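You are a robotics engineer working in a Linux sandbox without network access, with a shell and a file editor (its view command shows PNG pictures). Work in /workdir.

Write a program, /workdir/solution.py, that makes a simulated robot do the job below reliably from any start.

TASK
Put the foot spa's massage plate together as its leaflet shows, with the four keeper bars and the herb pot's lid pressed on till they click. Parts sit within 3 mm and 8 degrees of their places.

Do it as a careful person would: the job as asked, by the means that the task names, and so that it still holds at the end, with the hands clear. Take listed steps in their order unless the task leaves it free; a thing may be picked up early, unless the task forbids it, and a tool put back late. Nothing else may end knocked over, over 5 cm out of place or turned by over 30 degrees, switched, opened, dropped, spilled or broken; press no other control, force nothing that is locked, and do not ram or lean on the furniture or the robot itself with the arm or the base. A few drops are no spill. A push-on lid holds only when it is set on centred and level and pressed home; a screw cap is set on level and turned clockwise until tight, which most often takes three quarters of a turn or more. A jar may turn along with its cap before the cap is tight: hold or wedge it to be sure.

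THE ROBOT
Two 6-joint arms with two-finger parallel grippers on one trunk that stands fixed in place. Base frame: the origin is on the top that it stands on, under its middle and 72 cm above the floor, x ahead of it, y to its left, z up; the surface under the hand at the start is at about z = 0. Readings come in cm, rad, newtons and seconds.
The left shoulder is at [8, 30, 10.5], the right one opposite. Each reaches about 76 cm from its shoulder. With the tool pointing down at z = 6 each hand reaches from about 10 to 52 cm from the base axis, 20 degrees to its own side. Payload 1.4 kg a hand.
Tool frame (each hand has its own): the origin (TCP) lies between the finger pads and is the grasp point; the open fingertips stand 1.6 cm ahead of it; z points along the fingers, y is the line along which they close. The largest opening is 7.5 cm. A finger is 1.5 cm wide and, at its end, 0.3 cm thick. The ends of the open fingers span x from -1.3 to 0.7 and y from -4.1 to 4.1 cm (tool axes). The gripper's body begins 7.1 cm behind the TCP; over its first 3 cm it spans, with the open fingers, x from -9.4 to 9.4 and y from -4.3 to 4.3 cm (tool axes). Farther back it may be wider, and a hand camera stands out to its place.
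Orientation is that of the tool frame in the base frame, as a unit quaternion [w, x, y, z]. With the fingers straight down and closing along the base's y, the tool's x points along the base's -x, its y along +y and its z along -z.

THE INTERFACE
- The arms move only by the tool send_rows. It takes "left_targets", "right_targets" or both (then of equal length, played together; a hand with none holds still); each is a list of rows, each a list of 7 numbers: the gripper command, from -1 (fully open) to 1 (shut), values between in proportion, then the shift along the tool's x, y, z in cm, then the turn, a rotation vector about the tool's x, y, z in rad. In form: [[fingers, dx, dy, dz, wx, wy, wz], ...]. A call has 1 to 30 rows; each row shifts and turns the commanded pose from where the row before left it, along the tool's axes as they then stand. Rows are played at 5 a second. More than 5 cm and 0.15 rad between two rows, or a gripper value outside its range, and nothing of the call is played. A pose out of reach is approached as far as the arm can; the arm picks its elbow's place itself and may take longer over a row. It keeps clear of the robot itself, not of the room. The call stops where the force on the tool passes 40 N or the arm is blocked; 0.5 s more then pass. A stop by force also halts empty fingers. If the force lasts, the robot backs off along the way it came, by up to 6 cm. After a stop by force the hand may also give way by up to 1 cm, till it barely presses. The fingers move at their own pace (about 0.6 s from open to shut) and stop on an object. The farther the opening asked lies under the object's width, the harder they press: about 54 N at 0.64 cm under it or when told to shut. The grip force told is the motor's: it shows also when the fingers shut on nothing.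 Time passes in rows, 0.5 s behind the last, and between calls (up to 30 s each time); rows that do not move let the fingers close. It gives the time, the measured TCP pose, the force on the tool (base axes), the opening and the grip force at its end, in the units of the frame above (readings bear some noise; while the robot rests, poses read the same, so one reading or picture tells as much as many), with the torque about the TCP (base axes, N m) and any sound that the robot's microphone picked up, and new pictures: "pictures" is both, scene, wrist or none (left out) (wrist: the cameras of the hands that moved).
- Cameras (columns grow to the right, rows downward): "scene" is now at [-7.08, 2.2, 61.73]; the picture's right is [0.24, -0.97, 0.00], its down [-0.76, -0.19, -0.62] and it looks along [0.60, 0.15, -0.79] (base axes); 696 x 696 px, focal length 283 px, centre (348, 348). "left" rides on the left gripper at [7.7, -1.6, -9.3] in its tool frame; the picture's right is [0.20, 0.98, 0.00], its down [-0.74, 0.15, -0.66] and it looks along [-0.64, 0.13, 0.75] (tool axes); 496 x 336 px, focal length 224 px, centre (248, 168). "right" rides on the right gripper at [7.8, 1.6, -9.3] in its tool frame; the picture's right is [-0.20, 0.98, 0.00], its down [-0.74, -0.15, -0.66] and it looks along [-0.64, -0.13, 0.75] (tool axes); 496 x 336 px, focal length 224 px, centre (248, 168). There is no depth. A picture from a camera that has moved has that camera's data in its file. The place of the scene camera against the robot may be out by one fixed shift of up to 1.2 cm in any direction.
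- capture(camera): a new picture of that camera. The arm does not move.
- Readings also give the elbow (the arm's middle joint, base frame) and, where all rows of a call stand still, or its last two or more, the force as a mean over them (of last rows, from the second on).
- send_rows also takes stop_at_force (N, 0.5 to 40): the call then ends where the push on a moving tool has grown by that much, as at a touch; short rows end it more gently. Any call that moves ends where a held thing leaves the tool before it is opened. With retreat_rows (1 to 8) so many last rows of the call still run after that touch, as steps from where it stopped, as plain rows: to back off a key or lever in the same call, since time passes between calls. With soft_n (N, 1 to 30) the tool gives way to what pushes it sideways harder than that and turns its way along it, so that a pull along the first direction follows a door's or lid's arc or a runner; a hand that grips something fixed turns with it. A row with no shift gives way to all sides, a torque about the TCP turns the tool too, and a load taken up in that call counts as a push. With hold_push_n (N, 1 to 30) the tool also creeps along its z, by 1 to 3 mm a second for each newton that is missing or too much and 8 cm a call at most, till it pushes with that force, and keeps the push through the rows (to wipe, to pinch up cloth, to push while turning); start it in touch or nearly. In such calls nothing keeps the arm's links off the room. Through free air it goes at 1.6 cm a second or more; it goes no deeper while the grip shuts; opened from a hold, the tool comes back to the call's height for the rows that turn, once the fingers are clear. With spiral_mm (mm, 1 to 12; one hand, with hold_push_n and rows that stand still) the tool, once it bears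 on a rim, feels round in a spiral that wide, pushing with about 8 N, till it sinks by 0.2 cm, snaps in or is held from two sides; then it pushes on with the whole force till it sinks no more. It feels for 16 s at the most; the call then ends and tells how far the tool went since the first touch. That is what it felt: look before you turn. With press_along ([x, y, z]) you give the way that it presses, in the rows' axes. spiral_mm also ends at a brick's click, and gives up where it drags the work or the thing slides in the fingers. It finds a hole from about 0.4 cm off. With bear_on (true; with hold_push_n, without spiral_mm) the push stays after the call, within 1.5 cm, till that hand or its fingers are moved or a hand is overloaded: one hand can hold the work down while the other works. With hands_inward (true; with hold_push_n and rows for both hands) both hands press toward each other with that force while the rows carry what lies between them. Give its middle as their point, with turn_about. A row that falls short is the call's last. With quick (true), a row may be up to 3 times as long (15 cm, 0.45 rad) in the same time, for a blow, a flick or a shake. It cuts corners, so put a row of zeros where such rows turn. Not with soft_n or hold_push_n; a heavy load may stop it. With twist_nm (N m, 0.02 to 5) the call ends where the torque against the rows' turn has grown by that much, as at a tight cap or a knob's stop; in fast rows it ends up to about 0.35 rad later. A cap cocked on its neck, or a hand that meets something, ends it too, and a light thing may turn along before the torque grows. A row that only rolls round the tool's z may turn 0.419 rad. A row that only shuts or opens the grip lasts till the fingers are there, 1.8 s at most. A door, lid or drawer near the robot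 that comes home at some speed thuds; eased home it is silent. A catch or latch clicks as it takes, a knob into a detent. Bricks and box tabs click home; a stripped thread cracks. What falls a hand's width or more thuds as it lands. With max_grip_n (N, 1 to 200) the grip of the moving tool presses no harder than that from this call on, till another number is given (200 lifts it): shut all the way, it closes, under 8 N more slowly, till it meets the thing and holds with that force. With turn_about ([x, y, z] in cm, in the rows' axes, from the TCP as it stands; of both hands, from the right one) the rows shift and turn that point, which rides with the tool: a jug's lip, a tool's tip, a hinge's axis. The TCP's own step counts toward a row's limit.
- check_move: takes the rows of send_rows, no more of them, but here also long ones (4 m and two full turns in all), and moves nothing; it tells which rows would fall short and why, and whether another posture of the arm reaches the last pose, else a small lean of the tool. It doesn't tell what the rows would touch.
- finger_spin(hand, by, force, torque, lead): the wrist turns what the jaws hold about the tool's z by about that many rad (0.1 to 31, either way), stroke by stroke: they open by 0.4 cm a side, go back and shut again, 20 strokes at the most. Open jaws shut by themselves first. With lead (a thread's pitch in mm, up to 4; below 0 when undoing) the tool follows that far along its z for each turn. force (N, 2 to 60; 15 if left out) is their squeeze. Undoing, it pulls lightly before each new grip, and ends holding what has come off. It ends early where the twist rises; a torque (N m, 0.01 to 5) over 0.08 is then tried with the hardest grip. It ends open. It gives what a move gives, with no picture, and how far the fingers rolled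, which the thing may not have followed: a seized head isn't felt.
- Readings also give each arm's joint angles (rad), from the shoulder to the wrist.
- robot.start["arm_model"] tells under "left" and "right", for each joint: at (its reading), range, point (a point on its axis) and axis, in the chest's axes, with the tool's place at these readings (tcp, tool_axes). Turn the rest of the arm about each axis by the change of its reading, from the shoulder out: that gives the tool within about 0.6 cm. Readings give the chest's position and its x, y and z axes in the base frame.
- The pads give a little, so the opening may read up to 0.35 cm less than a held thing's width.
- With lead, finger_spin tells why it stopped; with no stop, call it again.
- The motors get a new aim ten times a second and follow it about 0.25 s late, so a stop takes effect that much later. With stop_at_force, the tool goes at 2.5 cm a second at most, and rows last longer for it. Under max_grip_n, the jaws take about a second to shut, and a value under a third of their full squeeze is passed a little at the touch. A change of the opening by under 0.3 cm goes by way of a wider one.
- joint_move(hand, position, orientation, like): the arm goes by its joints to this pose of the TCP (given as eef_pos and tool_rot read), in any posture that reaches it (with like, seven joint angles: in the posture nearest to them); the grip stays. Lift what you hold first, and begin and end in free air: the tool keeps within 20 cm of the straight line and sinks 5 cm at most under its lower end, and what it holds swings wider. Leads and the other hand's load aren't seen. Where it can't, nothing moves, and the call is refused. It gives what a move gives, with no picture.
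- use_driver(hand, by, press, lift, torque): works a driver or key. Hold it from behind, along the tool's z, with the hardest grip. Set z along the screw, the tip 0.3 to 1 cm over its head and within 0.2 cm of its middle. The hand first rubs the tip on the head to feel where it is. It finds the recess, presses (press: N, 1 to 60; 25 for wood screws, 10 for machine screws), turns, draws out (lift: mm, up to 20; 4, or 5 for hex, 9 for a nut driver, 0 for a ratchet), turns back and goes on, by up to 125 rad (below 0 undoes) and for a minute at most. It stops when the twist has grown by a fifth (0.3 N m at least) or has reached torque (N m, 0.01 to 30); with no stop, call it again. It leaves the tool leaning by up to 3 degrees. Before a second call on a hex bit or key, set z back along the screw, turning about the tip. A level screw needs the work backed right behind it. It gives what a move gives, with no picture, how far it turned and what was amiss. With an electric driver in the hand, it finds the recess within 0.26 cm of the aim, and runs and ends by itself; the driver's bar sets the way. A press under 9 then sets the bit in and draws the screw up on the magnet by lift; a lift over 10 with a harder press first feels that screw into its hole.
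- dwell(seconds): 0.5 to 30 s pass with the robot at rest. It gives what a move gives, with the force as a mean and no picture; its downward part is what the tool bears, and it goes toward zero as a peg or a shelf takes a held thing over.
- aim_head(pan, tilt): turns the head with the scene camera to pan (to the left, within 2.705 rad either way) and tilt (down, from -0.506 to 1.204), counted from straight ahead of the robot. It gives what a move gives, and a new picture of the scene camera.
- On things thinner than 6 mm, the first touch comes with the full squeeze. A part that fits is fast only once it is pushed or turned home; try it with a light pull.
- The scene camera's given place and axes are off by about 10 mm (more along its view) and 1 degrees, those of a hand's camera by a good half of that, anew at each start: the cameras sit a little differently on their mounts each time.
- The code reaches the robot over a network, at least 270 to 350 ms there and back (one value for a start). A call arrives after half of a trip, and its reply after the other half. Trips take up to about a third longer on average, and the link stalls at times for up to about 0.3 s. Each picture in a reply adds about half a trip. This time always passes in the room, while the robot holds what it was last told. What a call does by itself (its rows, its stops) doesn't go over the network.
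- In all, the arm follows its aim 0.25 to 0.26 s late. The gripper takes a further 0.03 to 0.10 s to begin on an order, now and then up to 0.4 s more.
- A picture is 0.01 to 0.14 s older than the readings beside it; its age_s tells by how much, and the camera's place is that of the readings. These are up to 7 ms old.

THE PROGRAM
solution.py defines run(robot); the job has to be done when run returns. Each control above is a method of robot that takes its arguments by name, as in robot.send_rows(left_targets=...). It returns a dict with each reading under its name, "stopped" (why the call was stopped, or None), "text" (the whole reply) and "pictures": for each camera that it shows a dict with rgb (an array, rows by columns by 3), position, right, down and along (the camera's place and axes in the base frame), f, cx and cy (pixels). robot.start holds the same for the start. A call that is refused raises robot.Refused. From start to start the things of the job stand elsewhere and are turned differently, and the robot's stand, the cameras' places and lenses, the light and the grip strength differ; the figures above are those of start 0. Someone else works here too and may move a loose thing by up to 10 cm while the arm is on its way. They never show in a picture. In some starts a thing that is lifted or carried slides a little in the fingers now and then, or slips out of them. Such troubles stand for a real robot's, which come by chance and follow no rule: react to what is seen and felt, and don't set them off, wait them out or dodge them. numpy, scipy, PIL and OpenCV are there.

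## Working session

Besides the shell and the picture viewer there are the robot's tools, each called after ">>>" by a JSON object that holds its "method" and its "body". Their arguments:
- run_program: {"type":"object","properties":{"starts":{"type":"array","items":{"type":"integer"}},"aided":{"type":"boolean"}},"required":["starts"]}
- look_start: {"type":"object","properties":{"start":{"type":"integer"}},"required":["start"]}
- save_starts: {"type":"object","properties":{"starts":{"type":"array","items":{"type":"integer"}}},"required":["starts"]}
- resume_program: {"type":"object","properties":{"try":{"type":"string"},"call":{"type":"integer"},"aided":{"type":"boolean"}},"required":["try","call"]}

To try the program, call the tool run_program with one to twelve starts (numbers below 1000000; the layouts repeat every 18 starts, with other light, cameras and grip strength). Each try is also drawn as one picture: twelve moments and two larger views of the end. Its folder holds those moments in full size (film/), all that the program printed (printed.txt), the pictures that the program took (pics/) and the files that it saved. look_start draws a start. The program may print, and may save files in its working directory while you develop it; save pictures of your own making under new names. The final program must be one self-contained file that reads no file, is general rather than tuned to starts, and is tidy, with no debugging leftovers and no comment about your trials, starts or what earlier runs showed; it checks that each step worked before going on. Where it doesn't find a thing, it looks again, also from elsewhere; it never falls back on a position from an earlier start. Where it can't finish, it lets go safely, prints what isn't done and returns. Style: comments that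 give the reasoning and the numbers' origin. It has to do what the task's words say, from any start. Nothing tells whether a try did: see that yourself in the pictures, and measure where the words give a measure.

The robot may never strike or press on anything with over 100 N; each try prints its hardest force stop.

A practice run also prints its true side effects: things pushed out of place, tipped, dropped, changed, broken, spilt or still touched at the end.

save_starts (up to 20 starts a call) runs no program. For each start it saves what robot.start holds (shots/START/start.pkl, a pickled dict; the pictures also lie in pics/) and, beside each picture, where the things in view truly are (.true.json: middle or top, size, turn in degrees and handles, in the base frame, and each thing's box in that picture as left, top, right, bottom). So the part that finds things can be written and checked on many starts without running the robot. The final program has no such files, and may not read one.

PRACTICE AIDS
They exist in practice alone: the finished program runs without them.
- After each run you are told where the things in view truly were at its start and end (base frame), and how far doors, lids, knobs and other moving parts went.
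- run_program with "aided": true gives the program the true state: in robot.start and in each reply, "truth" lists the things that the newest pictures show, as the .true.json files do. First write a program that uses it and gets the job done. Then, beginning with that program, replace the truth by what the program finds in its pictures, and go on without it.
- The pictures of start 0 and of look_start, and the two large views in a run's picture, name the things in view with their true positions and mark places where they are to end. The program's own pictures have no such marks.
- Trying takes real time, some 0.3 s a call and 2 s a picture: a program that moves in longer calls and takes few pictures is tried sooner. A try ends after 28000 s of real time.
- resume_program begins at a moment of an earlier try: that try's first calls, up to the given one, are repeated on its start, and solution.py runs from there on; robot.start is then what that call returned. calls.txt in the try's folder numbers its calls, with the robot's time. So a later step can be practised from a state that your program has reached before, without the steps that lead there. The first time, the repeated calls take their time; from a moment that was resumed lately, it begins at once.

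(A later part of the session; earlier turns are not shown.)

View /workdir/v/f222c.png

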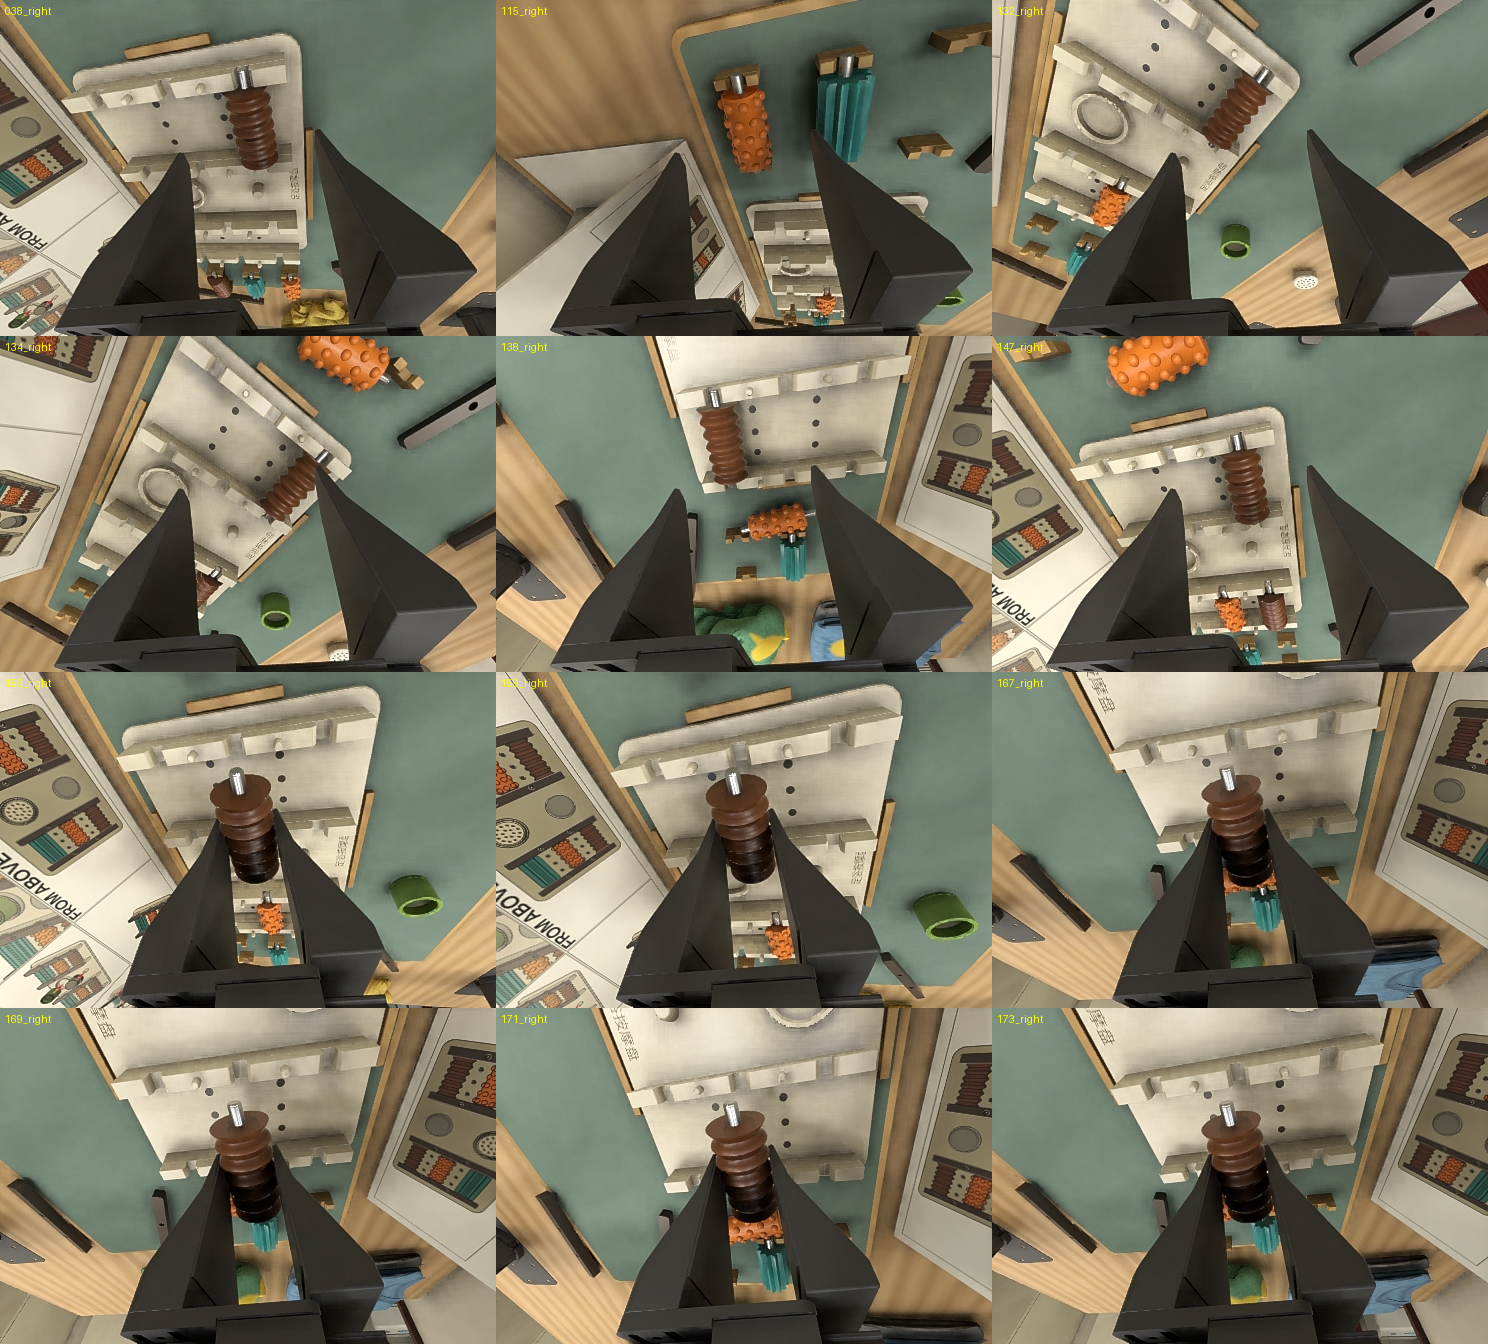

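View /workdir/v/f222d.png

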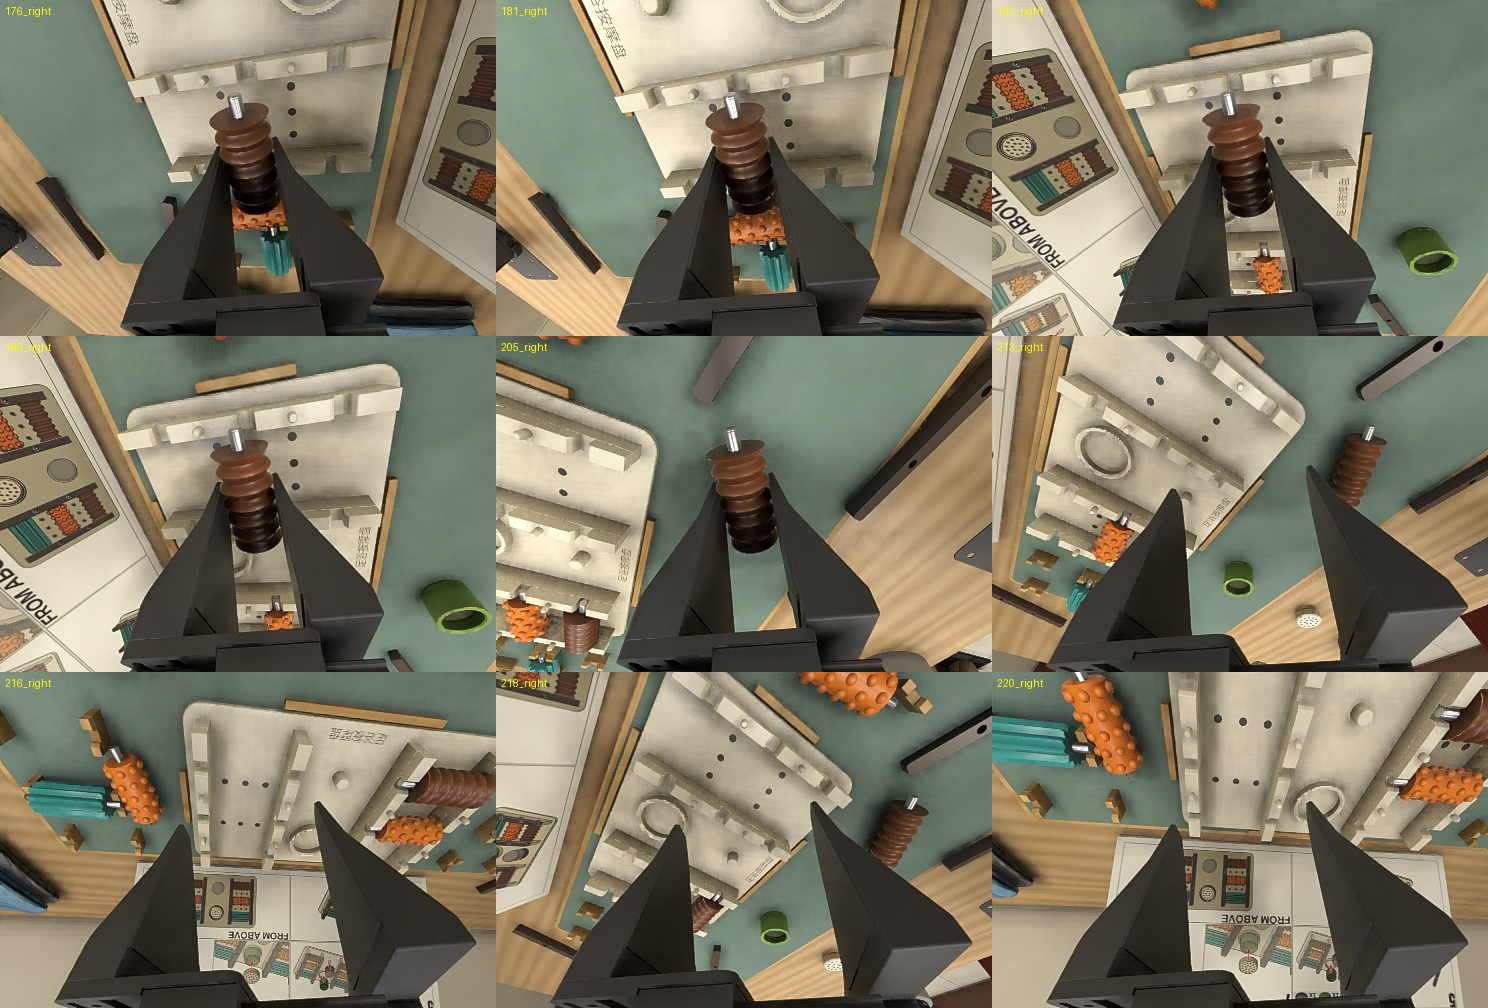

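```bash
cd /workdir; sed -n '1150,1616p' solution.py
```

```text
# Measured colours as log(red / green), log(blue / green) and log(brightness), each relative to
# the plate's white, which takes out a camera's cast: (means, spreads).
PALETTE = {
    "brown": ((0.37, -0.31, -1.3), (0.08, 0.1, 0.4)),
    "orange": ((0.54, -0.68, -0.85), (0.09, 0.18, 0.4)),
    "teal": ((-0.65, 0.05, -1), (0.16, 0.06, 0.4)),
    "green": ((-0.26, -0.55, -1.1), (0.08, 0.14, 0.45)),
    "dark": ((0.09, -0.02, -1.25), (0.07, 0.07, 0.35)),
    "grey": ((0, 0.04, -0.45), (0.05, 0.05, 0.3)),
    "white": ((0, 0, 0.08), (0.04, 0.05, 0.17)),
    "mat": ((-0.19, 0.01, -0.55), (0.04, 0.04, 0.3)),
    "wood": ((0.17, -0.24, -0.4), (0.06, 0.11, 0.3)),
    "glare on wood": ((0.09, -0.09, 0), (0.035, 0.05, 0.17)),
    "green cloth": ((-0.55, -0.2, -0.9), (0.12, 0.07, 0.4)),
    "yellow cloth": ((0.05, -0.8, -0.7), (0.06, 0.2, 0.4)),
    "blue cloth": ((-0.3, 0.3, -0.5), (0.1, 0.1, 0.4))}
# How much each colour speaks for a kind, the most distinct kinds first.  The herbs are dark, and
# a bar has a grey sheen.
LOOKS = {BROWN: {"brown": 1}, ORANGE: {"orange": 1, "brown": 0.3}, TEAL: {"teal": 1}, POT: {"green": 1.2, "dark": 0.3},
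         LID: {"white": 1.1}, BAR: {"dark": 1, "grey": 0.9}, PUMICE: {"grey": 1, "dark": 0.6, "white": 0.6}}


def from_above(view, height):
    return sample(view.rgb, view.pixels(apply(inv(view.T), TABLE + EZ * height))).clip(0)


def stencil_axes(reach, yaw):
    """For each cell of a square stencil, its place in a frame that is turned by yaw."""
    u, v = np.mgrid[-reach:reach + CELL / 2:CELL, -reach:reach + CELL / 2:CELL]
    return u * np.cos(yaw) + v * np.sin(yaw), v * np.cos(yaw) - u * np.sin(yaw)


def filtered(image, stencil):
    return cv2.filter2D(np.float32(image), -1, np.float32(stencil), borderType=cv2.BORDER_CONSTANT)


def find_plate(view):
    """The plate's pose, or None.  The view's camera is corrected so that it sees the plate there."""
    top = np.log(from_above(view, MAT) + 10)
    green = top[..., 1] - top[..., 0]
    green = np.clip(green - np.median(green), 0, 0.25)       # the mat is greener than the wood
    guesses = []
    for yaw in np.arange(-30, 31, 2.5) * DEG:
        x, y = stencil_axes(42, yaw)
        outside, plate = off_board(x, y), (np.abs(x) < 8.5) & (np.abs(y) < 13)
        mat, rest = (outside < -0.7) & ~plate, (-0.7 < outside) & (outside < 2) | plate
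        score = filtered(green, mat / mat.sum() - rest / rest.sum())
        guesses.append((score.max(), yawed(TABLE.reshape(-1, 3)[score.argmax()] + EZ * MAT, yaw)))
    guess = max(guesses, key=lambda guess: guess[0])[1]
    eye = view.T[:3, 3]
    guesses = [nudged(guess, np.r_[unit(guess[:3, 3] - eye) * depth, EZ * yaw * DEG])
               for depth in (-3, -1.5, 0, 1.5, 3) for yaw in (-1.5, 0, 1.5)]
    fit = locate(view, BOARD, guess, spread(2, 2), guesses, 14, 8)
    if fit.share < 0.6:
        return None
    # The board lies level on the table, so its seeming tilt and height are the camera's errors.
    x, y, _ = eye + turn_between(fit.T[:3, 2], EZ) @ (fit.T[:3, 3] - eye)
    plate = yawed((x, y, MAT), yaw_of(fit.T))
    view.T = plate @ inv(fit.T) @ view.T
    return plate


def white_of(view, plate):
    """The colour of the plate's lit floor in this picture."""
    points = np.array(list(itertools.product(range(-7, 8), range(-10, 11), [SLAB])), float)
    M = inv(view.T) @ plate
    colours = sample(view.rgb, view.pixels(apply(M, points[view.shows(PLATE, M, points)])))
    return np.median(colours[colours.sum(axis=1) >= np.median(colours.sum(axis=1))], axis=0)


def tints(top, white):
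    """For each colour of the palette, how likely each cell is to show it."""
    log = np.log(top / np.float32(white) + 0.03)
    features = np.dstack([log[..., 0] - log[..., 1], log[..., 2] - log[..., 1], log.mean(axis=2)])
    likely = {name: (1 + (((features - np.float32(mean)) / np.float32(sigma)) ** 2).sum(axis=2) / 6) ** -4.5
              / np.float32(np.prod(sigma)) for name, (mean, sigma) in PALETTE.items()}
    total = sum(likely.values())
    return {name: value / total for name, value in likely.items()}


def blobs(tint, plain, kind, count):
    """The best (score, place, yaw) of patches that have the kind's size and tint, and plain ground all round."""
    a, b, r, h = kind.size
    a, b, r = (h, r, 0) if kind.lies else (a, b, r)
    yaws = np.arange(0, 180, 180 if r else 3 if kind is BAR else 15) * DEG
    scores = []
    for yaw in yaws:
        x, y = stencil_axes(np.ceil(a + r + 3), yaw)
        outside = beyond(np.abs(x) - a, np.abs(y) - b) - r
        inner, ring = outside < 0, (1 < outside) & (outside < 2.2)
        # The poorest side counts: the floor beyond the table's edge has plain ground on one side, too.
        sides = [ring & (way > 0) for way in (y, -y, x, -x)[:4 if r else 2]]
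        around = np.min([filtered(plain, side / side.sum()) for side in sides], axis=0)
        scores.append(filtered(tint, inner / inner.sum()) + around - 1)
    scores, found = np.array(scores), []
    for _ in range(count):
        k, i, j = np.unravel_index(scores.argmax(), scores.shape)
        found.append((scores[k, i, j], TABLE[i, j], yaws[k]))
        x, y, _ = np.moveaxis(apply(inv(yawed(TABLE[i, j], yaws[k])), TABLE), -1, 0)
        scores[:, (np.abs(x) < 1.5 * (a + r)) & (np.abs(y) < b + r + 1.3)] = -1
    return found


# --------------------------------------------------------------------------------------
# The bench: where everything is known to be, and how pictures tell that.
# --------------------------------------------------------------------------------------


class Part:
    def __init__(self, kind, T):
        self.kind, self.T = kind, T
        self.upright = True              # a bar may lie on its side or on its back; T leaves that out
        self.on_back = False             # known from a try, whatever its holes look like


class Seat:
    def __init__(self, kind, T):
        self.kind, self.T, self.filled = kind, T, False
        self.balks = False               # a part has lain in it that would not click
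        self.doubted = False             # something happened near it that may have filled or emptied it


def level_pose(kind, place, yaw):
    """A part at rest, with its long side along that yaw."""
    return yawed(place, yaw + kind.lies * np.pi / 2) @ pose(R=kind.rest)


def screen_of(blocks):
    screen = Shape()
    for T, (a, b, r, h) in blocks:
        screen.solid(apply(T, list(itertools.product((-a - r, a + r), (-b - r, b + r), (-h, h)))))
    return screen


def in_sight(view, screen, points, margin=0.8):
    """Which points the picture shows past the screen, and steeply enough to tell where they are."""
    view = copy.copy(view)
    view.screens = view.screens + [(screen, inv(view.T), margin)]
    return view.shows(Shape(), inv(view.T), points) & (unit(view.T[:3, 3] - points)[:, 2] > np.cos(63 * DEG))


class Bench:
    def __init__(self, plate):
        self.plate = plate               # all sightings are referred to this pose
        self.seats = [Seat(kind, plate @ pose(p, kind.rest)) for kind, places in STEPS.items() for p in places]
        self.loose = []
        self.ground, self.clutter = moved(plate, GROUND), moved(plate, CLUTTER)
        self.misses = []                 # (kind, place) where a close look found no such part

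    def things(self, but=None):
        """The parts as blocks."""
        return [(thing.T, thing.kind.size) for thing in self.loose + self.filled() if thing is not but]

    def blocks(self, but=None):
        return moved(self.plate, FIXTURES + LEAFLET + CABINET) + ROBOT + self.things(but)

    def filled(self):
        return [seat for seat in self.seats if seat.filled]

    def free(self, kind):
        return [seat for seat in self.seats if seat.kind is kind and not seat.filled]

    def due(self):
        """The kind of part that the leaflet asks for next, if any."""
        return next((seat.kind for seat in self.seats if not seat.filled), None)

    def missing(self, kind):
        return len(self.free(kind)) - sum(part.kind is kind for part in self.loose)

    def forget(self, part):
        """The part is not where it was thought to be."""
        self.misses.append((part.kind, part.T[:3, 3]))
        self.loose.remove(part)

    def doubt(self, place):
        """Marks the seats near that place for a look, but for those of later steps and those that are locked."""
        locks = [(seat.T, seat.kind.size) for seat in self.filled() if seat.kind.clicks]
        for seat in self.seats:
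            if (seat.filled or seat.kind is self.due()) and norm((seat.T[:3, 3] - place)[:2]) < 10:
                seat.doubted = not seat.filled or clearance(seat.T[None], seat.kind.balls, locks)[0] > 0.5

    def on_plate(self, points):
        x, y, _ = np.moveaxis(apply(inv(self.plate), points), -1, 0)
        return (np.abs(x) < 8.5) & (np.abs(y) < 13)

    def on_table(self, points):
        x, y, _ = np.moveaxis(apply(inv(self.plate), points), -1, 0)
        return (x < TABLE_END) & (np.abs(y) < TABLE_SIDE)

    def outside(self, points):
        """How far outside the board these points lie."""
        return off_board(*apply(inv(self.plate), points).T[:2])

    def rested(self, kind, T):
        """T raised or lowered till the part just touches the board or the table."""
        points = apply(T, kind.balls[:, :3])
        return shifted(T, EZ * (np.where(self.outside(points) < 0, MAT, 0) - points[:, 2]).max())

    def settled(self, T):
        """A bar at T's place and yaw, leaning on the board's edge as far as brings its middle lowest."""
        pitches, rolls = turns(1, np.arange(-8, 8.1, 0.5) * DEG), turns(0, np.arange(-30, 31, 3) * DEG)
        leans = (yawed(T[:3, 3], yaw_of(T)) @ pitches[:, None] @ rolls).reshape(-1, 4, 4)
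        underside = np.array([(x, y, -BAR.height, 1)
                              for x in np.linspace(-7.4, 7.4, 38) for y in np.linspace(-0.6, 0.6, 7)])
        points = (underside @ leans.transpose(0, 2, 1))[..., :3]
        rise = (np.where(self.outside(points).T < 0, MAT, 0) - points[..., 2]).max(axis=1)
        return shifted(leans[rise.argmin()], EZ * rise.min())

    def is_beside(self, part):
        """Whether it is a bar that lies on the table, close to the board."""
        return part.kind is BAR and part.T[2, 3] < MAT and 0 < self.outside(part.T[:3, 3]) < 2.5

    # ---- From afar.

    def spot(self, view, white, blocks, least=0.27):
        """Adds those of the parts not yet accounted for that the picture shows.

        Parts in the open score 0.4 to 0.9, the edges of other things up to about 0.25, and up to
        0.1 for the rollers' vivid colours.
        """
        tint = tints(from_above(view, 1.6), white)           # 1.6: the height of most parts' middles
        x, y, _ = np.moveaxis(apply(inv(self.plate), TABLE), -1, 0)
        on_plate = (np.abs(x - 0.5) < 10) & (np.abs(y) < 14.5)
        plain = tint["mat"] + tint["wood"] + tint["glare on wood"] + on_plate * (tint["white"] + tint["grey"])
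        tint["white"], tint["grey"] = tint["white"] * ~on_plate, tint["grey"] * ~on_plate
        eye, coarse = view.T[:3, 3], TABLE[2::4, 2::4] + EZ * 1.6
        for kind, looks in LOOKS.items():
            if self.missing(kind) > 0:
                screen = screen_of(moved(self.plate, LEAFLET) + self.things() + blocks)
                seen = in_sight(view, screen, coarse.reshape(-1, 3)).reshape(coarse.shape[:2])
                seen = (np.kron(seen, np.ones((4, 4))) > 0) & self.on_table(TABLE)
                found = blobs(seen * sum(weight * tint[colour] for colour, weight in looks.items()),
                              np.where(seen, plain, 0.6), kind, self.missing(kind) + 2)
                ranked = []
                for score, place, yaw in found:
                    height = self.rested(kind, level_pose(kind, place, yaw))[2, 3]
                    place = eye + (place + EZ * 1.6 - eye) * (eye[2] - height) / (eye[2] - 1.6)
                    score -= 0.17 * sum(k is kind and norm(p - place) < 2.5 for k, p in self.misses)
                    ranked.append((score, Part(kind, level_pose(kind, place, yaw))))
                ranked.sort(key=lambda pair: -pair[0])
                self.loose += [part for score, part in ranked[:self.missing(kind)] if score > least - 0.12 * kind.lies]

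    # ---- From close by, with a hand's camera.

    def look(self, arm):
        """A picture whose camera pose is corrected by the plate, where enough of that shows."""
        view = arm.look()
        hand = view.screens
        model, covers = copy.deepcopy(PLATE), [(arm.load.kind, arm.tool @ arm.hold)] if arm.load else []
        for seat in self.filled():
            if seat.kind is BAR:         # a bar that has clicked sits exactly, and stands in for its wall
                model.add(BAR.shape, inv(self.plate) @ seat.T)
            else:
                covers.append((seat.kind, seat.T))
        view.screens = hand + [(kind.shape, inv(view.T) @ T, 0.25) for kind, T in covers]
        view.fixed = self.fix(arm, view, model)
        if view.fixed and arm.white is None:
            arm.white = white_of(view, self.plate)
        view.screens = hand
        return view

    def fix(self, arm, view, model):
        """Learns the tool's true pose from the plate in the picture; tells whether that worked."""
        tool, doubt = arm.tool, arm.body.doubt(arm.q)
        to_tool = lever(self.plate, tool[:3, 3])
        prior = to_tool.T @ inv(9 * doubt) @ to_tool
        unsure = np.sqrt(np.trace(doubt[3:, 3:])) > 1.5 * DEG
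        fit = refine(view, model, self.plate, self.plate, prior, (8, 5, 3, 2, 2))
        if unsure or fit.share < 0.7 and fit.count > 100:
            guesses = [view.T @ pose(EZ * depth, rot(EZ * roll * DEG)) @ inv(view.T) @ self.plate
                       for depth in (-1.5, 0, 1.5) for roll in ((-6, -3, 0, 3, 6) if unsure else (0,))]
            fit = max(fit, locate(view, model, self.plate, prior, guesses, 60 if unsure else 20, 6),
                      key=lambda fit: fit.share)
        # Right fits bear out 70 to 95 % of the samples, wrong ones about half.
        if fit.share < 0.65 or fit.count < (200 if unsure else 80):
            return False
        true = self.plate @ inv(fit.T) @ tool
        arm.residual = arm.body.learn(arm.q, true, to_tool @ inv(fit.information) @ to_tool.T)
        view.T = arm.tool @ arm.mount
        return True

    def ways_to_lie(self, kind, T):
        """Groups of (pose, doubt of its height, doubt of its tilt) for a part near T, the likeliest first.

        Each group comes with whether it lies on the ground.
        """
        along = T[:3, 2 if kind.lies else 0]
        level = self.rested(kind, level_pose(kind, T[:3, 3], np.arctan2(along[1], along[0])))
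        along = level[:3, 2 if kind.lies else 0]
        across = np.cross(EZ, along)

        def leaned(axis, tilt):
            return nudged(level, np.r_[0, 0, 0, axis * tilt * DEG])

        if self.on_plate(T[:3, 3]):
            yield [(T, 0.3, 4)], False
        x, y, _ = apply(inv(self.plate) @ level, kind.balls[:, :3]).T
        outside = off_board(x, y)
        if outside.min() < 0.7 and outside.max() > -0.7:     # a part across the board's edge may lean
            edge = np.mean([x - BOARD_X[1], BOARD_X[0] - x, y - BOARD_Y[1], BOARD_Y[0] - y], axis=1).argmax()
            down = self.plate[:3, :3] @ (EX, -EX, EY, -EY)[edge]
            if kind is BAR:
                leans = [leaned(across * np.sign(along @ down) * pitch - along * np.sign(across @ down) * roll, 1)
                         for pitch, roll in ((4, 0), (7, 0), (4, 12), (3, 24))]
            else:
                leans = [leaned(np.cross(EZ, down), tilt) for tilt in (15, 24, 33)]
            yield [(level, 0.5, 1)] + [(self.rested(kind, lean), 0.5, 8) for lean in leans], True
        else:
            yield [(level, 0.25, 1)], True
        if (beyond(np.abs(x) - 8.5, np.abs(y) - 26.5) < 0).any():     # fallen on the plate or the cradles
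            axes = (across,) if kind.lies or kind is BAR else (across, along)
            leans = [level] + [leaned(axis, tilt * (10 if kind is BAR else 22)) for axis in axes for tilt in (-1, 1)]
            yield [(T, 0.3, 4)] + [(shifted(lean, EZ * rise), 1, 12) for lean in leans for rise in (0.7, 2, 3.3)], False
        if kind in (POT, PUMICE):                                     # fallen on its side
            sides = level @ turns(2, np.arange(0, 360, 20) * DEG) @ turns(0, np.pi / 2)
            yield [(self.rested(kind, side), 0.3, 3) for side in sides], False

    def fit_near(self, view, kind, shape, near):
        """The best fit of a part near that pose, and whether it lies on the ground."""
        # The survey tells a bar's yaw to 3 degrees, a roller's to 12; the lid's holes repeat every 60.
        yaws = {BAR: (-4, 0, 4), LID: range(-30, 30, 10)}.get(kind, (-12, -6, 0, 6, 12) if kind.lies else (0,))
        fit, on_ground = Fit(near, 0, 0, None), False
        # The plate's own edges can fit an outline; but no part reaches far into its floor or walls,
        # and its core not at all.
        solid = moved(self.plate, GROUND[2:] + FIXTURES[:len(WALLS)])
        body = np.vstack([kind.balls - [0, 0, 0, 0.4], 0.3 * kind.balls])
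        for group, low in self.ways_to_lie(kind, near):
            fits = []
            for T, height, tilt in group:
                axis = T[:3, 2] if kind is LID else EZ
                guesses = [nudged(T, np.r_[0, 0, 0, axis * yaw * DEG]) for yaw in yaws]
                fits.append(locate(view, shape, T, spread([1.5, 1.5, height], [tilt, tilt, 40]), guesses, 32, 3))
            fits = [fit for fit in fits if clearance(fit.T[None], body, solid)[0] > 0]
            best = max(fits, key=lambda fit: fit.merit, default=fit)
            # With more freedom an outline always fits a little better, so a clear gain is asked for.
            if best.merit > fit.merit + 0.2 and best.share > fit.share + 0.15:
                fit, on_ground = best, low
            if fit.is_sure:
                break
        if kind is BAR and on_ground:    # so thin a thing shows its distance poorly; how it must rest tells more
            ray = fit.T[:3, 3] - view.T[:3, 3]
            rest = self.settled(shifted(fit.T, ray * (self.settled(fit.T)[2, 3] - fit.T[2, 3]) / ray[2]))
            resting = spread([1, 1, 0.03 if view.fixed else 0.08], [1, 0.3, 9], rest[:3, :3])
            tight = refine(view, shape, rest, rest, resting)
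            if tight.share > min(fit.share - 0.07, 0.66):
                fit = tight
        return fit, on_ground

    def sight(self, arm, part, view):
        """Fits a loose part near where it is expected; tells whether it is there."""
        kind = part.kind
        if any(seat.kind is kind and self.is_on(seat, part.T) and self.shows_seated(arm, view, seat, part.T)
               for seat in self.seats):
            return True
        view.screens += [(shape, inv(view.T) @ self.plate, 0.05) for shape in (CRADLES, PLATE)]
        fit, on_ground = self.fit_near(view, kind, kind.shape, part.T)
        # A bar may show no holes, have swung as it rolled, or have been seen only in part.
        for along, yaw in ((0, 0), (-4, 0), (4, 0), (0, -12), (0, 12)):
            for shape in (BAR_ON_SIDE, BAR.shape)[:2 if along or yaw else 1]:
                if kind is BAR and not fit.is_sure:
                    other = self.fit_near(view, kind, shape, part.T @ yawed(EX * along, yaw * DEG))
                    if other[0].merit > fit.merit + 0.1:
                        fit, on_ground = other
        if fit.count < 30 or not self.on_table(fit.T[:3, 3]) or not self.is_real(arm, view, kind, fit):
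            return False
        # What a part on the ground seems to lack or exceed in height is the arm's error.
        drop = self.rested(kind, fit.T)[2, 3] - fit.T[2, 3]
        drop *= on_ground and abs(drop) < 0.5 and kind.round and not kind.lies and not view.fixed
        part.T = shifted(fit.T, EZ * drop)
        arm.residual[2] += drop
        part.upright = kind is not BAR or self.shows_top(view, fit.T) and not part.on_back
        return True

    def is_real(self, arm, view, kind, fit):
        """Rims, folds and walls can fit an outline; so the more ground shows inside it, the better the fit must be."""
        points = apply(fit.T, 0.6 * kind.balls[:, :3])
        points = points[view.shows(Shape(), inv(view.T), points)]
        if len(points) < len(kind.balls) / 6:
            return False
        tint = tints(sample(view.rgb, view.pixels(apply(inv(view.T), points)))[:, None].clip(0), arm.white)
        ground = sum(tint[name] for name in tint if name in ("mat", "wood") or "cloth" in name)[:, 0]
        empty_seat = tint["green" if kind is LID else "white"][:, 0] * self.on_plate(points)
        return fit.share > 0.6 + 0.4 * ground.mean() + 0.8 * empty_seat.mean()

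    @staticmethod
    def shows_top(view, T):
        """Whether the face that a bar turns up has holes, and not the countersunk ones of its back."""
        M, holes = inv(view.T) @ T, BAR.shape.spots[:, :3]
        holes = holes[view.shows(BAR.shape, M, holes)]
        if not len(holes):
            return True
        points = apply(M, holes)
        found, depth = find_spots(view.rgb, view.pixels(points), 0.85 * view.f * 0.28 / points[:, 2], 2)
        # A plain hole's rim has a radius of 0.28, a countersunk one's of 0.39.
        angles = np.arange(24) * np.pi / 12
        rings = np.multiply.outer((0.24, 0.32, 0.36, 0.44), np.c_[np.cos(angles), np.sin(angles), 0 * angles])
        for hole, shift in zip(holes[depth > 0.12], (found - view.pixels(points))[depth > 0.12]):
            log = np.log(sample(view.rgb, view.pixels(apply(M, hole + rings)) + shift).mean(axis=2) + 10)
            if np.abs(log[3] - log[2]).mean() > 0.75 * np.abs(log[1] - log[0]).mean():
                return False
        return depth.max() > 0.07

    @staticmethod
    def find_in_hand(arm, view, first_hold):
        """Updates the held part's pose in the hand, where it may have slid or swung; tells if it was seen."""
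        tool, shape = arm.tool, arm.load.kind.shape
        expected, axes = tool @ arm.hold, tool[:3, :3]
        fit = locate(view, shape, expected, spread([0.2, 0.06, 0.15], [2, 3, 2], axes), [expected], 6, 2)
        # The picture tells depth poorly, so a slide is assumed only where a swing about the pinch won't do.
        pinch = tool @ pose(EZ * 1.2)
        swing, slip = (arm.hold, [0.12, 0.06, 0.12], [0]), (first_hold, [1, 0.06, 0.6], [-0.4, 0.2, 0.8])
        for hold, slack, depths in (swing, slip):
            if fit.share < 0.9:
                T = tool @ hold
                guesses = [pinch @ pose(EZ * depth, rot(EY * pitch * DEG)) @ inv(pinch) @ T
                           for depth in depths for pitch in range(-32, 33, 8)]
                to_pinch = lever(T, pinch[:3, 3])
                other = locate(view, shape, T, to_pinch.T @ spread(slack, [2, 20, 2], axes) @ to_pinch,
                               guesses, 6 + 8 * len(depths), 8)
                if other.merit > fit.merit + 0.2:
                    fit = other
        if fit.share > 0.5:
            arm.hold = inv(tool) @ fit.T
        return fit.share > 0.5

    @staticmethod
    def is_on(seat, T):
        """Within the task's 3 mm and 8 degrees; one camera tells depth, here mostly height, less well."""
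        miss = twist_between(seat.kind.like(seat.T, T), T)
        turn = np.cross(miss[3:], T[:3, 0]) if seat.kind is BAR else miss[3:]
        return norm(miss[:3] * [1, 1, 0.7]) < 0.3 and norm(turn) < 5.5 * DEG

    def shows_seated(self, arm, view, seat, T):
        """Whether the picture shows a part in the seat, turned about as T is."""
        view, T = copy.copy(view), seat.kind.like(seat.T, T)
        view.screens = view.screens + [(PLATE, inv(view.T) @ self.plate, 0)]
        fit = locate(view, seat.kind.shape, T, spread(0.4, 5), [T], 8, 2)
        return self.is_real(arm, view, seat.kind, fit) and self.is_on(seat, fit.T)

    # ---- Free places.

    def stages(self, part):
        """Poses on the free mat before the plate in which to put a part down for a better grip."""
        kind = part.kind
        return self.free_places(part, (-19, -17, -14.5), range(0, 360 if kind is BAR else 180 if kind.lies else 1, 30))

    def brinks(self, part):
        """Poses in which a bar stands tipped on the mat with one end out over the board's near edge."""
        level = self.free_places(part, [BOARD_X[0] + 3.2], (-20, 0, 20, 160, 180, 200))
        return np.array([self.rested(BAR, T @ turns(0, tip)) for T in level for tip in (-ROLL, ROLL)])

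    def free_places(self, part, xs, yaws):
        kind = part.kind
        poses = np.array([self.plate @ level_pose(kind, (x, y, kind.height), yaw * DEG)
                          for x in xs for y in range(-24, 25, 4) for yaw in yaws])
        gap = clearance(poses, kind.balls, self.blocks(part) + self.ground[2:])
        return poses[gap >= min(1.2, gap.max())]


# --------------------------------------------------------------------------------------
# The job.
# --------------------------------------------------------------------------------------

DETOUR = 8                           # the cost of putting a part down and gripping it anew
PATIENCE = 14                        # troubles in a row after which the job is given up
PLACES = TABLE[4::8, 4::8].reshape(-1, 3) + EZ * 1.6     # a coarse grid of where a part may lie
```

```bash
cd /workdir; ls src; wc -l src/*; cat stub.py; cat rp.py; cat nt.sh; cat sm.sh; cat ed.py
```

```text
__pycache__
a_geo.py
b_fit.py
c_shapes.py
d_chain.py
e_body.py
f_room.py
g_arm.py
h_plan.py
head.txt
i_survey.py
j_bench.py
k_job.py
      0 src/__pycache__
     70 src/a_geo.py
    321 src/b_fit.py
    183 src/c_shapes.py
     81 src/d_chain.py
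     55 src/e_body.py
    163 src/f_room.py
    201 src/g_arm.py
     54 src/h_plan.py
      8 src/head.txt
    109 src/i_survey.py
    355 src/j_bench.py
    570 src/k_job.py
   2170 total
import sys; sys.path.insert(0,'/workdir')
from dev import run
"""replay of logged sights: items(run,ns) -> (n, view, arm-like, bench, expected pose, kind)"""
from vf import *
import sol
class A: pass
def items(run,ns=None,what='sight'):
    L=load_log(run);calls,fits=views(L);sc=next(e for e in L if e[0]=='call' and e[2]=='aim_head');v=View(sc[4]['pictures']['scene']);P=find_plate(v);WH={}
    for n in sorted(fits):
        for f in fits[n]:
            if f[2]=='fix' and f[10]>.8 and f[3] not in WH:
                w=mkview(calls,f);w.T=P@inv(f[6])@w.T;WH[f[3]]=white_of(w,P)
            if f[2]==what and (ns is None or n in ns):
                v=mkview(calls,f);fx=[g for g in fits[n] if g[2]=='fix'];v.fixed=bool(fx) and fx[0][10]>.65 and norm(fx[0][5]-f[5])>1e-9
                a=A();a.tool=f[5]@inv(f[8]);a.residual=np.zeros(6);a.white=WH.get(f[3]);a.mount=f[8]
                yield n,v,a,Bench(P),f,next(k for k in STEPS if k.name==f[4])
def truth_shift(run,P):
    L=load_log(run);t=[t for t in L[0][1]['truth'] if t['name']=='massage plate'][0]['centre'];return P[:3,3]-[t[0],t[1],MAT]
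def calibrated(run,upto=9999):
    """a Job whose arms have learnt from the logged fixes"""
    L=load_log(run);calls,fits=views(L);st=L[0][1];J=Job(type('R',(),{'start':st}))
    sc=next(e for e in L if e[0]=='call' and e[2]=='aim_head');P=find_plate(View(sc[4]['pictures']['scene']));J.bench=Bench(P)
    for n in sorted(fits):
        for f in fits[n]:
            if f[2]=='fix' and f[10]>.75 and n<=upto:
                arm=J.arms[f[3]=='right'];arm.read(calls[n][4]);true=P@inv(f[6])@f[5]@inv(f[8])
                if len(arm.body.sightings)<3 or norm(twist_between(arm.body.true_pose(arm.q),true)[:3])<1: arm.body.learn(arm.q,true,inv(spread(.05,.2)))
    return J,calls,fits
# nt.sh run from to : notes between two call numbers
awk -v a=$2 -v b=$3 '{if (match($0,/^ *\[?[0-9]+ /)) {s=substr($0,RSTART,RLENGTH); gsub(/[^0-9]/,"",s); n=s+0} if(n>=a && n<=b) print substr($0,1,170)}' /workdir/runs/$1/notes.txt
# sm.sh run... : unusual events
for r in "$@"; do echo "== $r"; grep -E ">>|DRAG|PRESS|SET_DOWN|ROLL|SEARCH|STAGE|FAILED|pop|(sight|hand|check).*NO|NOT UPRIGHT|Error|short|stopped" /workdir/runs/$r/notes.txt | cut -c1-110 | sed 's/  */ /g' | grep -v "done: all" | tr '\n' ';'; echo; done
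def sub(f,a,b):
    f='/workdir/src/'+f if f[1]=='_' and f[0]<'l' else f
    s=open(f).read();assert s.count(a)==1,(f,a,s.count(a));open(f,'w').write(s.replace(a,b))
def between(f,a,b,new):
    f='/workdir/src/'+f;s=open(f).read();assert s.count(a)==1,(f,a,s.count(a));i=s.index(a);j=s.index(b,i+len(a));open(f,'w').write(s[:i]+new+s[j:])wc: src/__pycache__: Is a directory
```

```bash
cd /workdir; md5sum solution.py sol.py; cat dev.py; cat vf.py; ls runs | tr '\n' ' '; ls runs/022_start70 runs/022_start55 2>/dev/null
```

```text
340d6f74d3bcc21f9ee93a68a002af47  solution.py
340d6f74d3bcc21f9ee93a68a002af47  sol.py
import os; os.environ["OMP_NUM_THREADS"]="1"; os.environ["OPENBLAS_NUM_THREADS"]="1"
import sys,pickle,time,traceback,shutil; sys.path.insert(0,'/workdir')
import sol
from sol import *
cv2.setNumThreads(1)
SPY=[None];F=[None]
def say(*a):
    if F[0] is None: F[0]=open('notes.txt','w')
    print(*a,file=F[0],flush=True)
class Spy:
    def __init__(s,robot): s.r=robot;s.start=robot.start;s.Refused=robot.Refused;s.f=open('log.pk','wb');s.n=0;s.last=robot.start;s.dump(('start',robot.start));s.truth=robot.start.get('truth');s.t=0;SPY[0]=s
    def dump(s,x): pickle.dump(x,s.f);s.f.flush()
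    def __getattr__(s,name):
        def call(**kw):
            if os.path.exists('/workdir/LIMIT') and s.n>=int(open('/workdir/LIMIT').read()): raise RuntimeError('limit')
            try: r=getattr(s.r,name)(**kw)
            except s.Refused as e: say('  REFUSED',name,e);raise
            s.n+=1;s.dump(('call',s.n,name,kw,r));s.last=r;s.t=r.get('t',s.t)
            if r.get('truth'): s.truth=r['truth']
            extra=[f'{k}: {v}' for k,v in r.items() if k in('heard','stopped') and v]
            extra+=[l[:160] for l in r['text'].split('\n') if 'out of reach' in l or 'fall short' in l]
            if extra: say(f'    [{s.n} t{s.t}]',*extra)
            return r
        return call
def tw(e): return '('+' '.join(f'{x:.1f}' for x in e[:3]*10)+' | '+' '.join(f'{x:.1f}' for x in e[3:]/DEG)+')'
def at(T): return '['+' '.join(f'{x:.1f}' for x in T[:3,3])+']'
def posture(arm,T):
    q=arm.body.angles_for(T);return f'tilt {np.arccos(min(1,-T[2,2]))/DEG:.0f} pitch {180-q[1:4].sum()/DEG:.0f} side {q[4]/DEG-90:.0f} roll {q[5]/DEG:.0f}'
LAST=[]
_refine=sol.refine
def refine(view,shape,T,expected,*a,**k):
    f=_refine(view,shape,T,expected,*a,**k);f.shape=shape;f.exp=expected;LAST.append(f);return f
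sol.refine=refine
def name_of(shape): return 'keeper bar' if shape is BAR_ON_SIDE else next((k.name for k in STEPS if k.shape is shape),'plate')
def logfit(what,arm,view,fit,VT=None):
    s=SPY[0];s.dump(('fit',s.n,what,arm.side,name_of(getattr(fit,'shape',None)),view.T if VT is None else VT,fit.T,getattr(fit,'exp',fit.T),arm.mount,arm.width,fit.share))
def wrap(cls,name,static=False):
    def deco(f):
        old=getattr(cls,name)
        def new(*a,**k): return f(old,*a,**k)
        setattr(cls,name,staticmethod(new) if static else new)
    return deco
def best(): return max(LAST,key=lambda f:f.share,default=Fit(np.eye(4),0,0,None))
def nearest(T): return min(LAST,key=lambda f:norm(twist_between(f.T,T)*[1,1,.1,3,3,3]),default=Fit(T,0,0,None))
@wrap(Bench,'fix')
def _(old,self,arm,view,model):
    LAST.clear();before=arm.tool;VT=view.T;ok=old(self,arm,view,model);f=best();logfit('fix',arm,view,f,VT)
    say(f'   {SPY[0].n} fix {arm.side[0]} {f.share:.2f}/{f.count}',tw(twist_between(before,arm.tool)) if ok else 'NO');return ok
ARM=[None,None]
@wrap(Bench,'look')
def _(old,self,arm): ARM[:]=arm,old(self,arm);return ARM[1]
@wrap(Bench,'sight')
def _(old,self,arm,part,view):
    LAST.clear();before=part.T;ok=old(self,arm,part,view);f=nearest(part.T) if ok else best();logfit('sight',arm,view,f)
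    say(f'   {SPY[0].n} sight {part.kind.name} {f.share:.2f}/{f.count}',(tw(twist_between(before,part.kind.like(part.T,before)))+at(part.T)+('' if part.upright else ' NOT UPRIGHT')) if ok else 'NO');return ok
@wrap(Bench,'find_in_hand',True)
def _(old,arm,view,*a):
    LAST.clear();before=arm.hold;ok=old(arm,view,*a);f=nearest(arm.tool@arm.hold) if ok else best();logfit('hand',arm,view,f)
    say(f'   {SPY[0].n} hand {f.share:.2f}/{f.count}',tw(twist_between(before,arm.load.kind.like(arm.hold,before))) if ok else 'NO');return ok
@wrap(Bench,'shows_seated')
def _(old,self,arm,view,seat,*a):
    LAST.clear();ok=old(self,arm,view,seat,*a);f=best();logfit('check',arm,view,f)
    say(f'   {SPY[0].n} check {f.share:.2f}/{f.count}',tw(twist_between(seat.kind.like(seat.T,f.T),f.T)),ok or 'NO');return ok
@wrap(Bench,'spot')
def _(old,self,*a,**k):
    n=len(self.loose);old(self,*a,**k);say(f'  {SPY[0].n} spot',*[p.kind.name.split()[-1 if p.kind in(BAR,POT,LID) else 0]+at(p.T) for p in self.loose[n:]],'| missing',*[k.name for k in STEPS if self.missing(k)>0])
@wrap(Arm,'settle')
def _(old,self,T,*a,**k):
    n=SPY[0].n;old(self,T,*a,**k);say(f'   settled in {SPY[0].n-n}',tw(twist_between(T,self.tool)))
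@wrap(Arm,'sink')
def _(old,self,T):
    n=SPY[0].n;old(self,T);say(f'   sunk in {SPY[0].n-n}',tw(twist_between(T,self.tool)))
@wrap(Job,'take')
def _(old,self,arm,part,T):
    say(f'{SPY[0].n} t{SPY[0].t:.0f} TAKE {part.kind.name} {arm.side} {at(part.T)}',posture(arm,T),f'gap {arm.opening-part.kind.width:.1f}',('at %.1f'%((inv(T)@part.T)[0,3]))*(part.kind is BAR));old(self,arm,part,T);say(f'   width {arm.width}')
@wrap(Job,'lower',True)
def _(old,arm,kind,T):
    n=SPY[0].n;say(f'  {n} lower {at(T@arm.hold if arm.load else T)}',posture(arm,T),tw(twist_between(T,arm.tool)));ok=old(arm,kind,T)
    say(f'   lowered in {SPY[0].n-n}',tw(twist_between(T,arm.tool)),SPY[0].last.get(arm.side+'_force'),ok or 'FAILED');return ok
@wrap(Job,'inspect')
def _(old,self,seat):
    was=seat.filled;say(f'{SPY[0].n} t{SPY[0].t:.0f} INSPECT {seat.kind.name} {at(seat.T)} filled={was}');r=old(self,seat)
    if seat.filled!=was: say(f'{SPY[0].n} >> seat CHANGED to filled={seat.filled}')
    return r
for nm in('set_down','roll','press','drag','recover','search','calibrate'):
    def mk(nm):
        @wrap(Job,nm)
        def _(old,self,*a,**k):
            if nm!='calibrate' or len(a[0].body.sightings)<3: say(f'{SPY[0].n} t{SPY[0].t:.0f} {nm.upper()}')
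            return old(self,*a,**k)
    mk(nm)
def _print(*a): say(f'{SPY[0].n} t{SPY[0].t:.0f} >>',*a);print(f'[{SPY[0].n}]',*a)
sol.print=_print
def run(robot):
    shutil.copy('/workdir/sol.py','sol_used.py')
    t=time.process_time()
    try: sol.run(Spy(robot))
    except Exception: say(traceback.format_exc());print(traceback.format_exc()[-500:])
    say('cpu',time.process_time()-t,'t',SPY[0].t)
# ---- staged accidents, chosen by the start number's thousands
def stage(job,kind,targets,drop=.3,pitches=None):
    b=job.bench;part=min((p for p in b.loose if p.kind is kind),key=lambda p:abs(p.T[1,3]-targets[0][1,3]));keep=kind.grips,kind.shallowness
    if pitches:
        idx=[i for i in range(len(kind.grips)) if (i%15)*7-49 in pitches];kind.grips,kind.shallowness=kind.grips[idx],kind.shallowness[idx]
    job.onward=lambda part:({a:np.full(len(kind.grips),0. if a.side==('left' if targets[0][1,3]>0 else 'right') or abs(targets[0][1,3])<15 else 9.) for a in job.arms},99)
    arm,T=job.approach(part);job.take(arm,part,T);kind.grips,kind.shallowness=keep;del job.onward
    poses=shifted((np.array(targets)[:,None]@kind.spins@inv(arm.hold)).reshape(-1,4,4),drop*EZ)
    cost=awkwardness(arm,poses,[kind.width+.3],b.ground,b.blocks());say('STAGE',kind.name,cost.min())
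    if not np.isfinite(cost.min()): return job.set_down(arm)
    P=poses[cost.argmin()];job.go(arm,shifted(P,3*EZ));b.look(arm);arm.settle(P,.15);part.T=shifted(job.let_go(arm),-drop*EZ);b.loose.append(part)
def lying(job,kind,x,y): return [job.bench.plate@pose((x,y,kind.size[2]))@turns(2,a*DEG)@turns(0,np.pi/2) for a in range(0,360,15)]
def flat(job,kind,x,y,z,yaw): return [job.bench.plate@level_pose(kind,(x,y,z+kind.height),yaw*DEG)]
def clear_spot(job,kind):
    s=job.bench.stages(Part(kind,np.eye(4)));g=clearance(s,kind.balls,job.bench.blocks());p=s[np.argmax(g-.02*np.abs(np.abs(s[:,1,3])-15))];return apply(inv(job.bench.plate),p[:3,3])[:2]
SCEN={1:lambda j:(stage(j,POT,lying(j,POT,*clear_spot(j,POT)),.2,(-42,42,-49,49)),stage(j,PUMICE,lying(j,PUMICE,*clear_spot(j,PUMICE)),.2,(-42,42,-49,49)),
        stage(j,TEAL,flat(j,TEAL,0,-17.2,0,0),1.6)),
      2:lambda j:(stage(j,BROWN,flat(j,BROWN,0,9.4,SLAB,0),2.2),stage(j,BAR,flat(j,BAR,0,-3.3,SLAB,0),2.4),stage(j,LID,flat(j,LID,-3,-8,SLAB,0),3.5),stage(j,ORANGE,flat(j,ORANGE,2,22,0,30),3))}
@wrap(Job,'survey')
def _(old,self):
    old(self);k=int(os.getcwd().split('start')[-1])//1000 if 'start' in os.getcwd() else int(os.environ.get('SCEN',0))
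    if k in SCEN and not hasattr(self,'staged'):
        self.staged=True
        try: SCEN[k](self)
        except Trouble as e: say('staging failed',e)
        say('==== STAGED');self.recover()
def number(): return int(os.getcwd().split('start')[-1])//1000 if 'start' in os.getcwd() else int(os.environ.get('SCEN',0))
@wrap(Job,'step')
def _(old,self):
    b=self.bench;done=self.__dict__.setdefault('tricks',set());n=len(b.filled())
    if number()==3:
        if n==3 and 1 not in done:
            done.add(1);seat=[s for s in b.filled() if s.kind is ORANGE][0];seat.filled=False;p=Part(ORANGE,seat.T);b.loose.append(p)
            arm,T=self.approach(p);self.take(arm,p,T);P=shifted(T,[1.6,0,.6]);arm.settle(shifted(P,EZ*2),.3);arm.settle(P,.3);self.let_go(arm);seat.filled=True;say('==== STAGED roller');raise Trouble('staged')
        if n==8 and 2 not in done:
            done.add(2);max((s for s in b.filled() if s.kind is BAR),key=lambda s:-abs(s.T[1,3]-b.plate[1,3])).filled=False;say('==== STAGED lost bar')
    return old(self)
"""overlay of logged fits: vf.py run name cols scale n[:what] ..."""
from dv import *; from lg import *; import tr
SH={k.name:k.shape for k in tr.KINDS.values()};SH['plate']=PLATE
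def views(L):
    calls={e[1]:e for e in L if e[0]=='call'};fits={}
    for e in L:
        if e[0]=='fit': fits.setdefault(e[1],[]).append(e)
    return calls,fits
def mkview(calls,f):
    _,n,what,side,name,VT,T,exp,mount,width,share=f[:11];r=calls[n][4]
    if side=='scene': return View(r['pictures']['scene'],VT)
    return View(r['pictures'][side],VT,[(hand_shape(round(width,1)),inv(mount),.15)])
if __name__=='__main__':
    calls,fits=views(load_log(sys.argv[1]));ims=[];s=float(sys.argv[4])
    for a in sys.argv[5:]:
        n=int(a.rstrip('r'));fs=[f for f in fits.get(n,[]) if f[2]!='fix'] or fits.get(n)
        if not fs: p=list(calls[n][4]['pictures'].values())[0]['rgb'];ims.append(up(p[::-1,::-1],s));continue
        f=fs[-1];v=mkview(calls,f);ims.append(overlay(v,[] if a.endswith('r') else [(SH[f[4]],f[6])],s,gamma=.8,flip=f[3]!='scene'))
    mont(ims,int(sys.argv[3]),sys.argv[2],sys.argv[5:])
002_start1 003_start0 004_start0 005_start3 006_start3 007_start12 007_start3 007_start7 008_start111 008_start129 008_start147 008_start165 008_start21 008_start3 008_start39 008_start57 008_start75 008_start93 009_start12 009_start21 009_start3 009_start39 010_start1 010_start12 010_start5 010_start9 011_start0 011_start1 011_start10 011_start13 011_start14 011_start16 011_start2 011_start3 011_start4 011_start6 011_start7 011_start8 012_start0 012_start1 012_start13 012_start14 012_start15 012_start16 012_start4 012_start5 013_start0 013_start1 013_start14 013_start15 013_start16 013_start2 013_start3 013_start6 014_start0 014_start10 014_start11 014_start12 014_start14 014_start7 014_start8 014_start9 015_start1012 015_start2003 015_start26 015_start31 015_start35 016_start36 016_start37 016_start38 016_start39 016_start42 016_start43 017_start38 018_start3008 018_start44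 018_start45 018_start46 018_start47 018_start48 019_start47 019_start48 020_start48 021_start49 021_start50 021_start51 021_start52 021_start53 021_start54 022_start55 022_start56 022_start58 022_start59 022_start60 022_start70 023_start56 023_start70 024_start205 024_start206 024_start207 024_start208 024_start209 024_start210 025_start211 025_start212 025_start213 025_start214 025_start215 025_start216 026_start217 026_start218 026_start219 026_start220 026_start221 026_start222 runs/022_start55:
calls.txt
film.png
log.pk
notes.txt
printed.txt
sol_used.py
solution.py

runs/022_start70:
calls.txt
film.png
notes.txt
printed.txt
sol_used.py
solution.py
```

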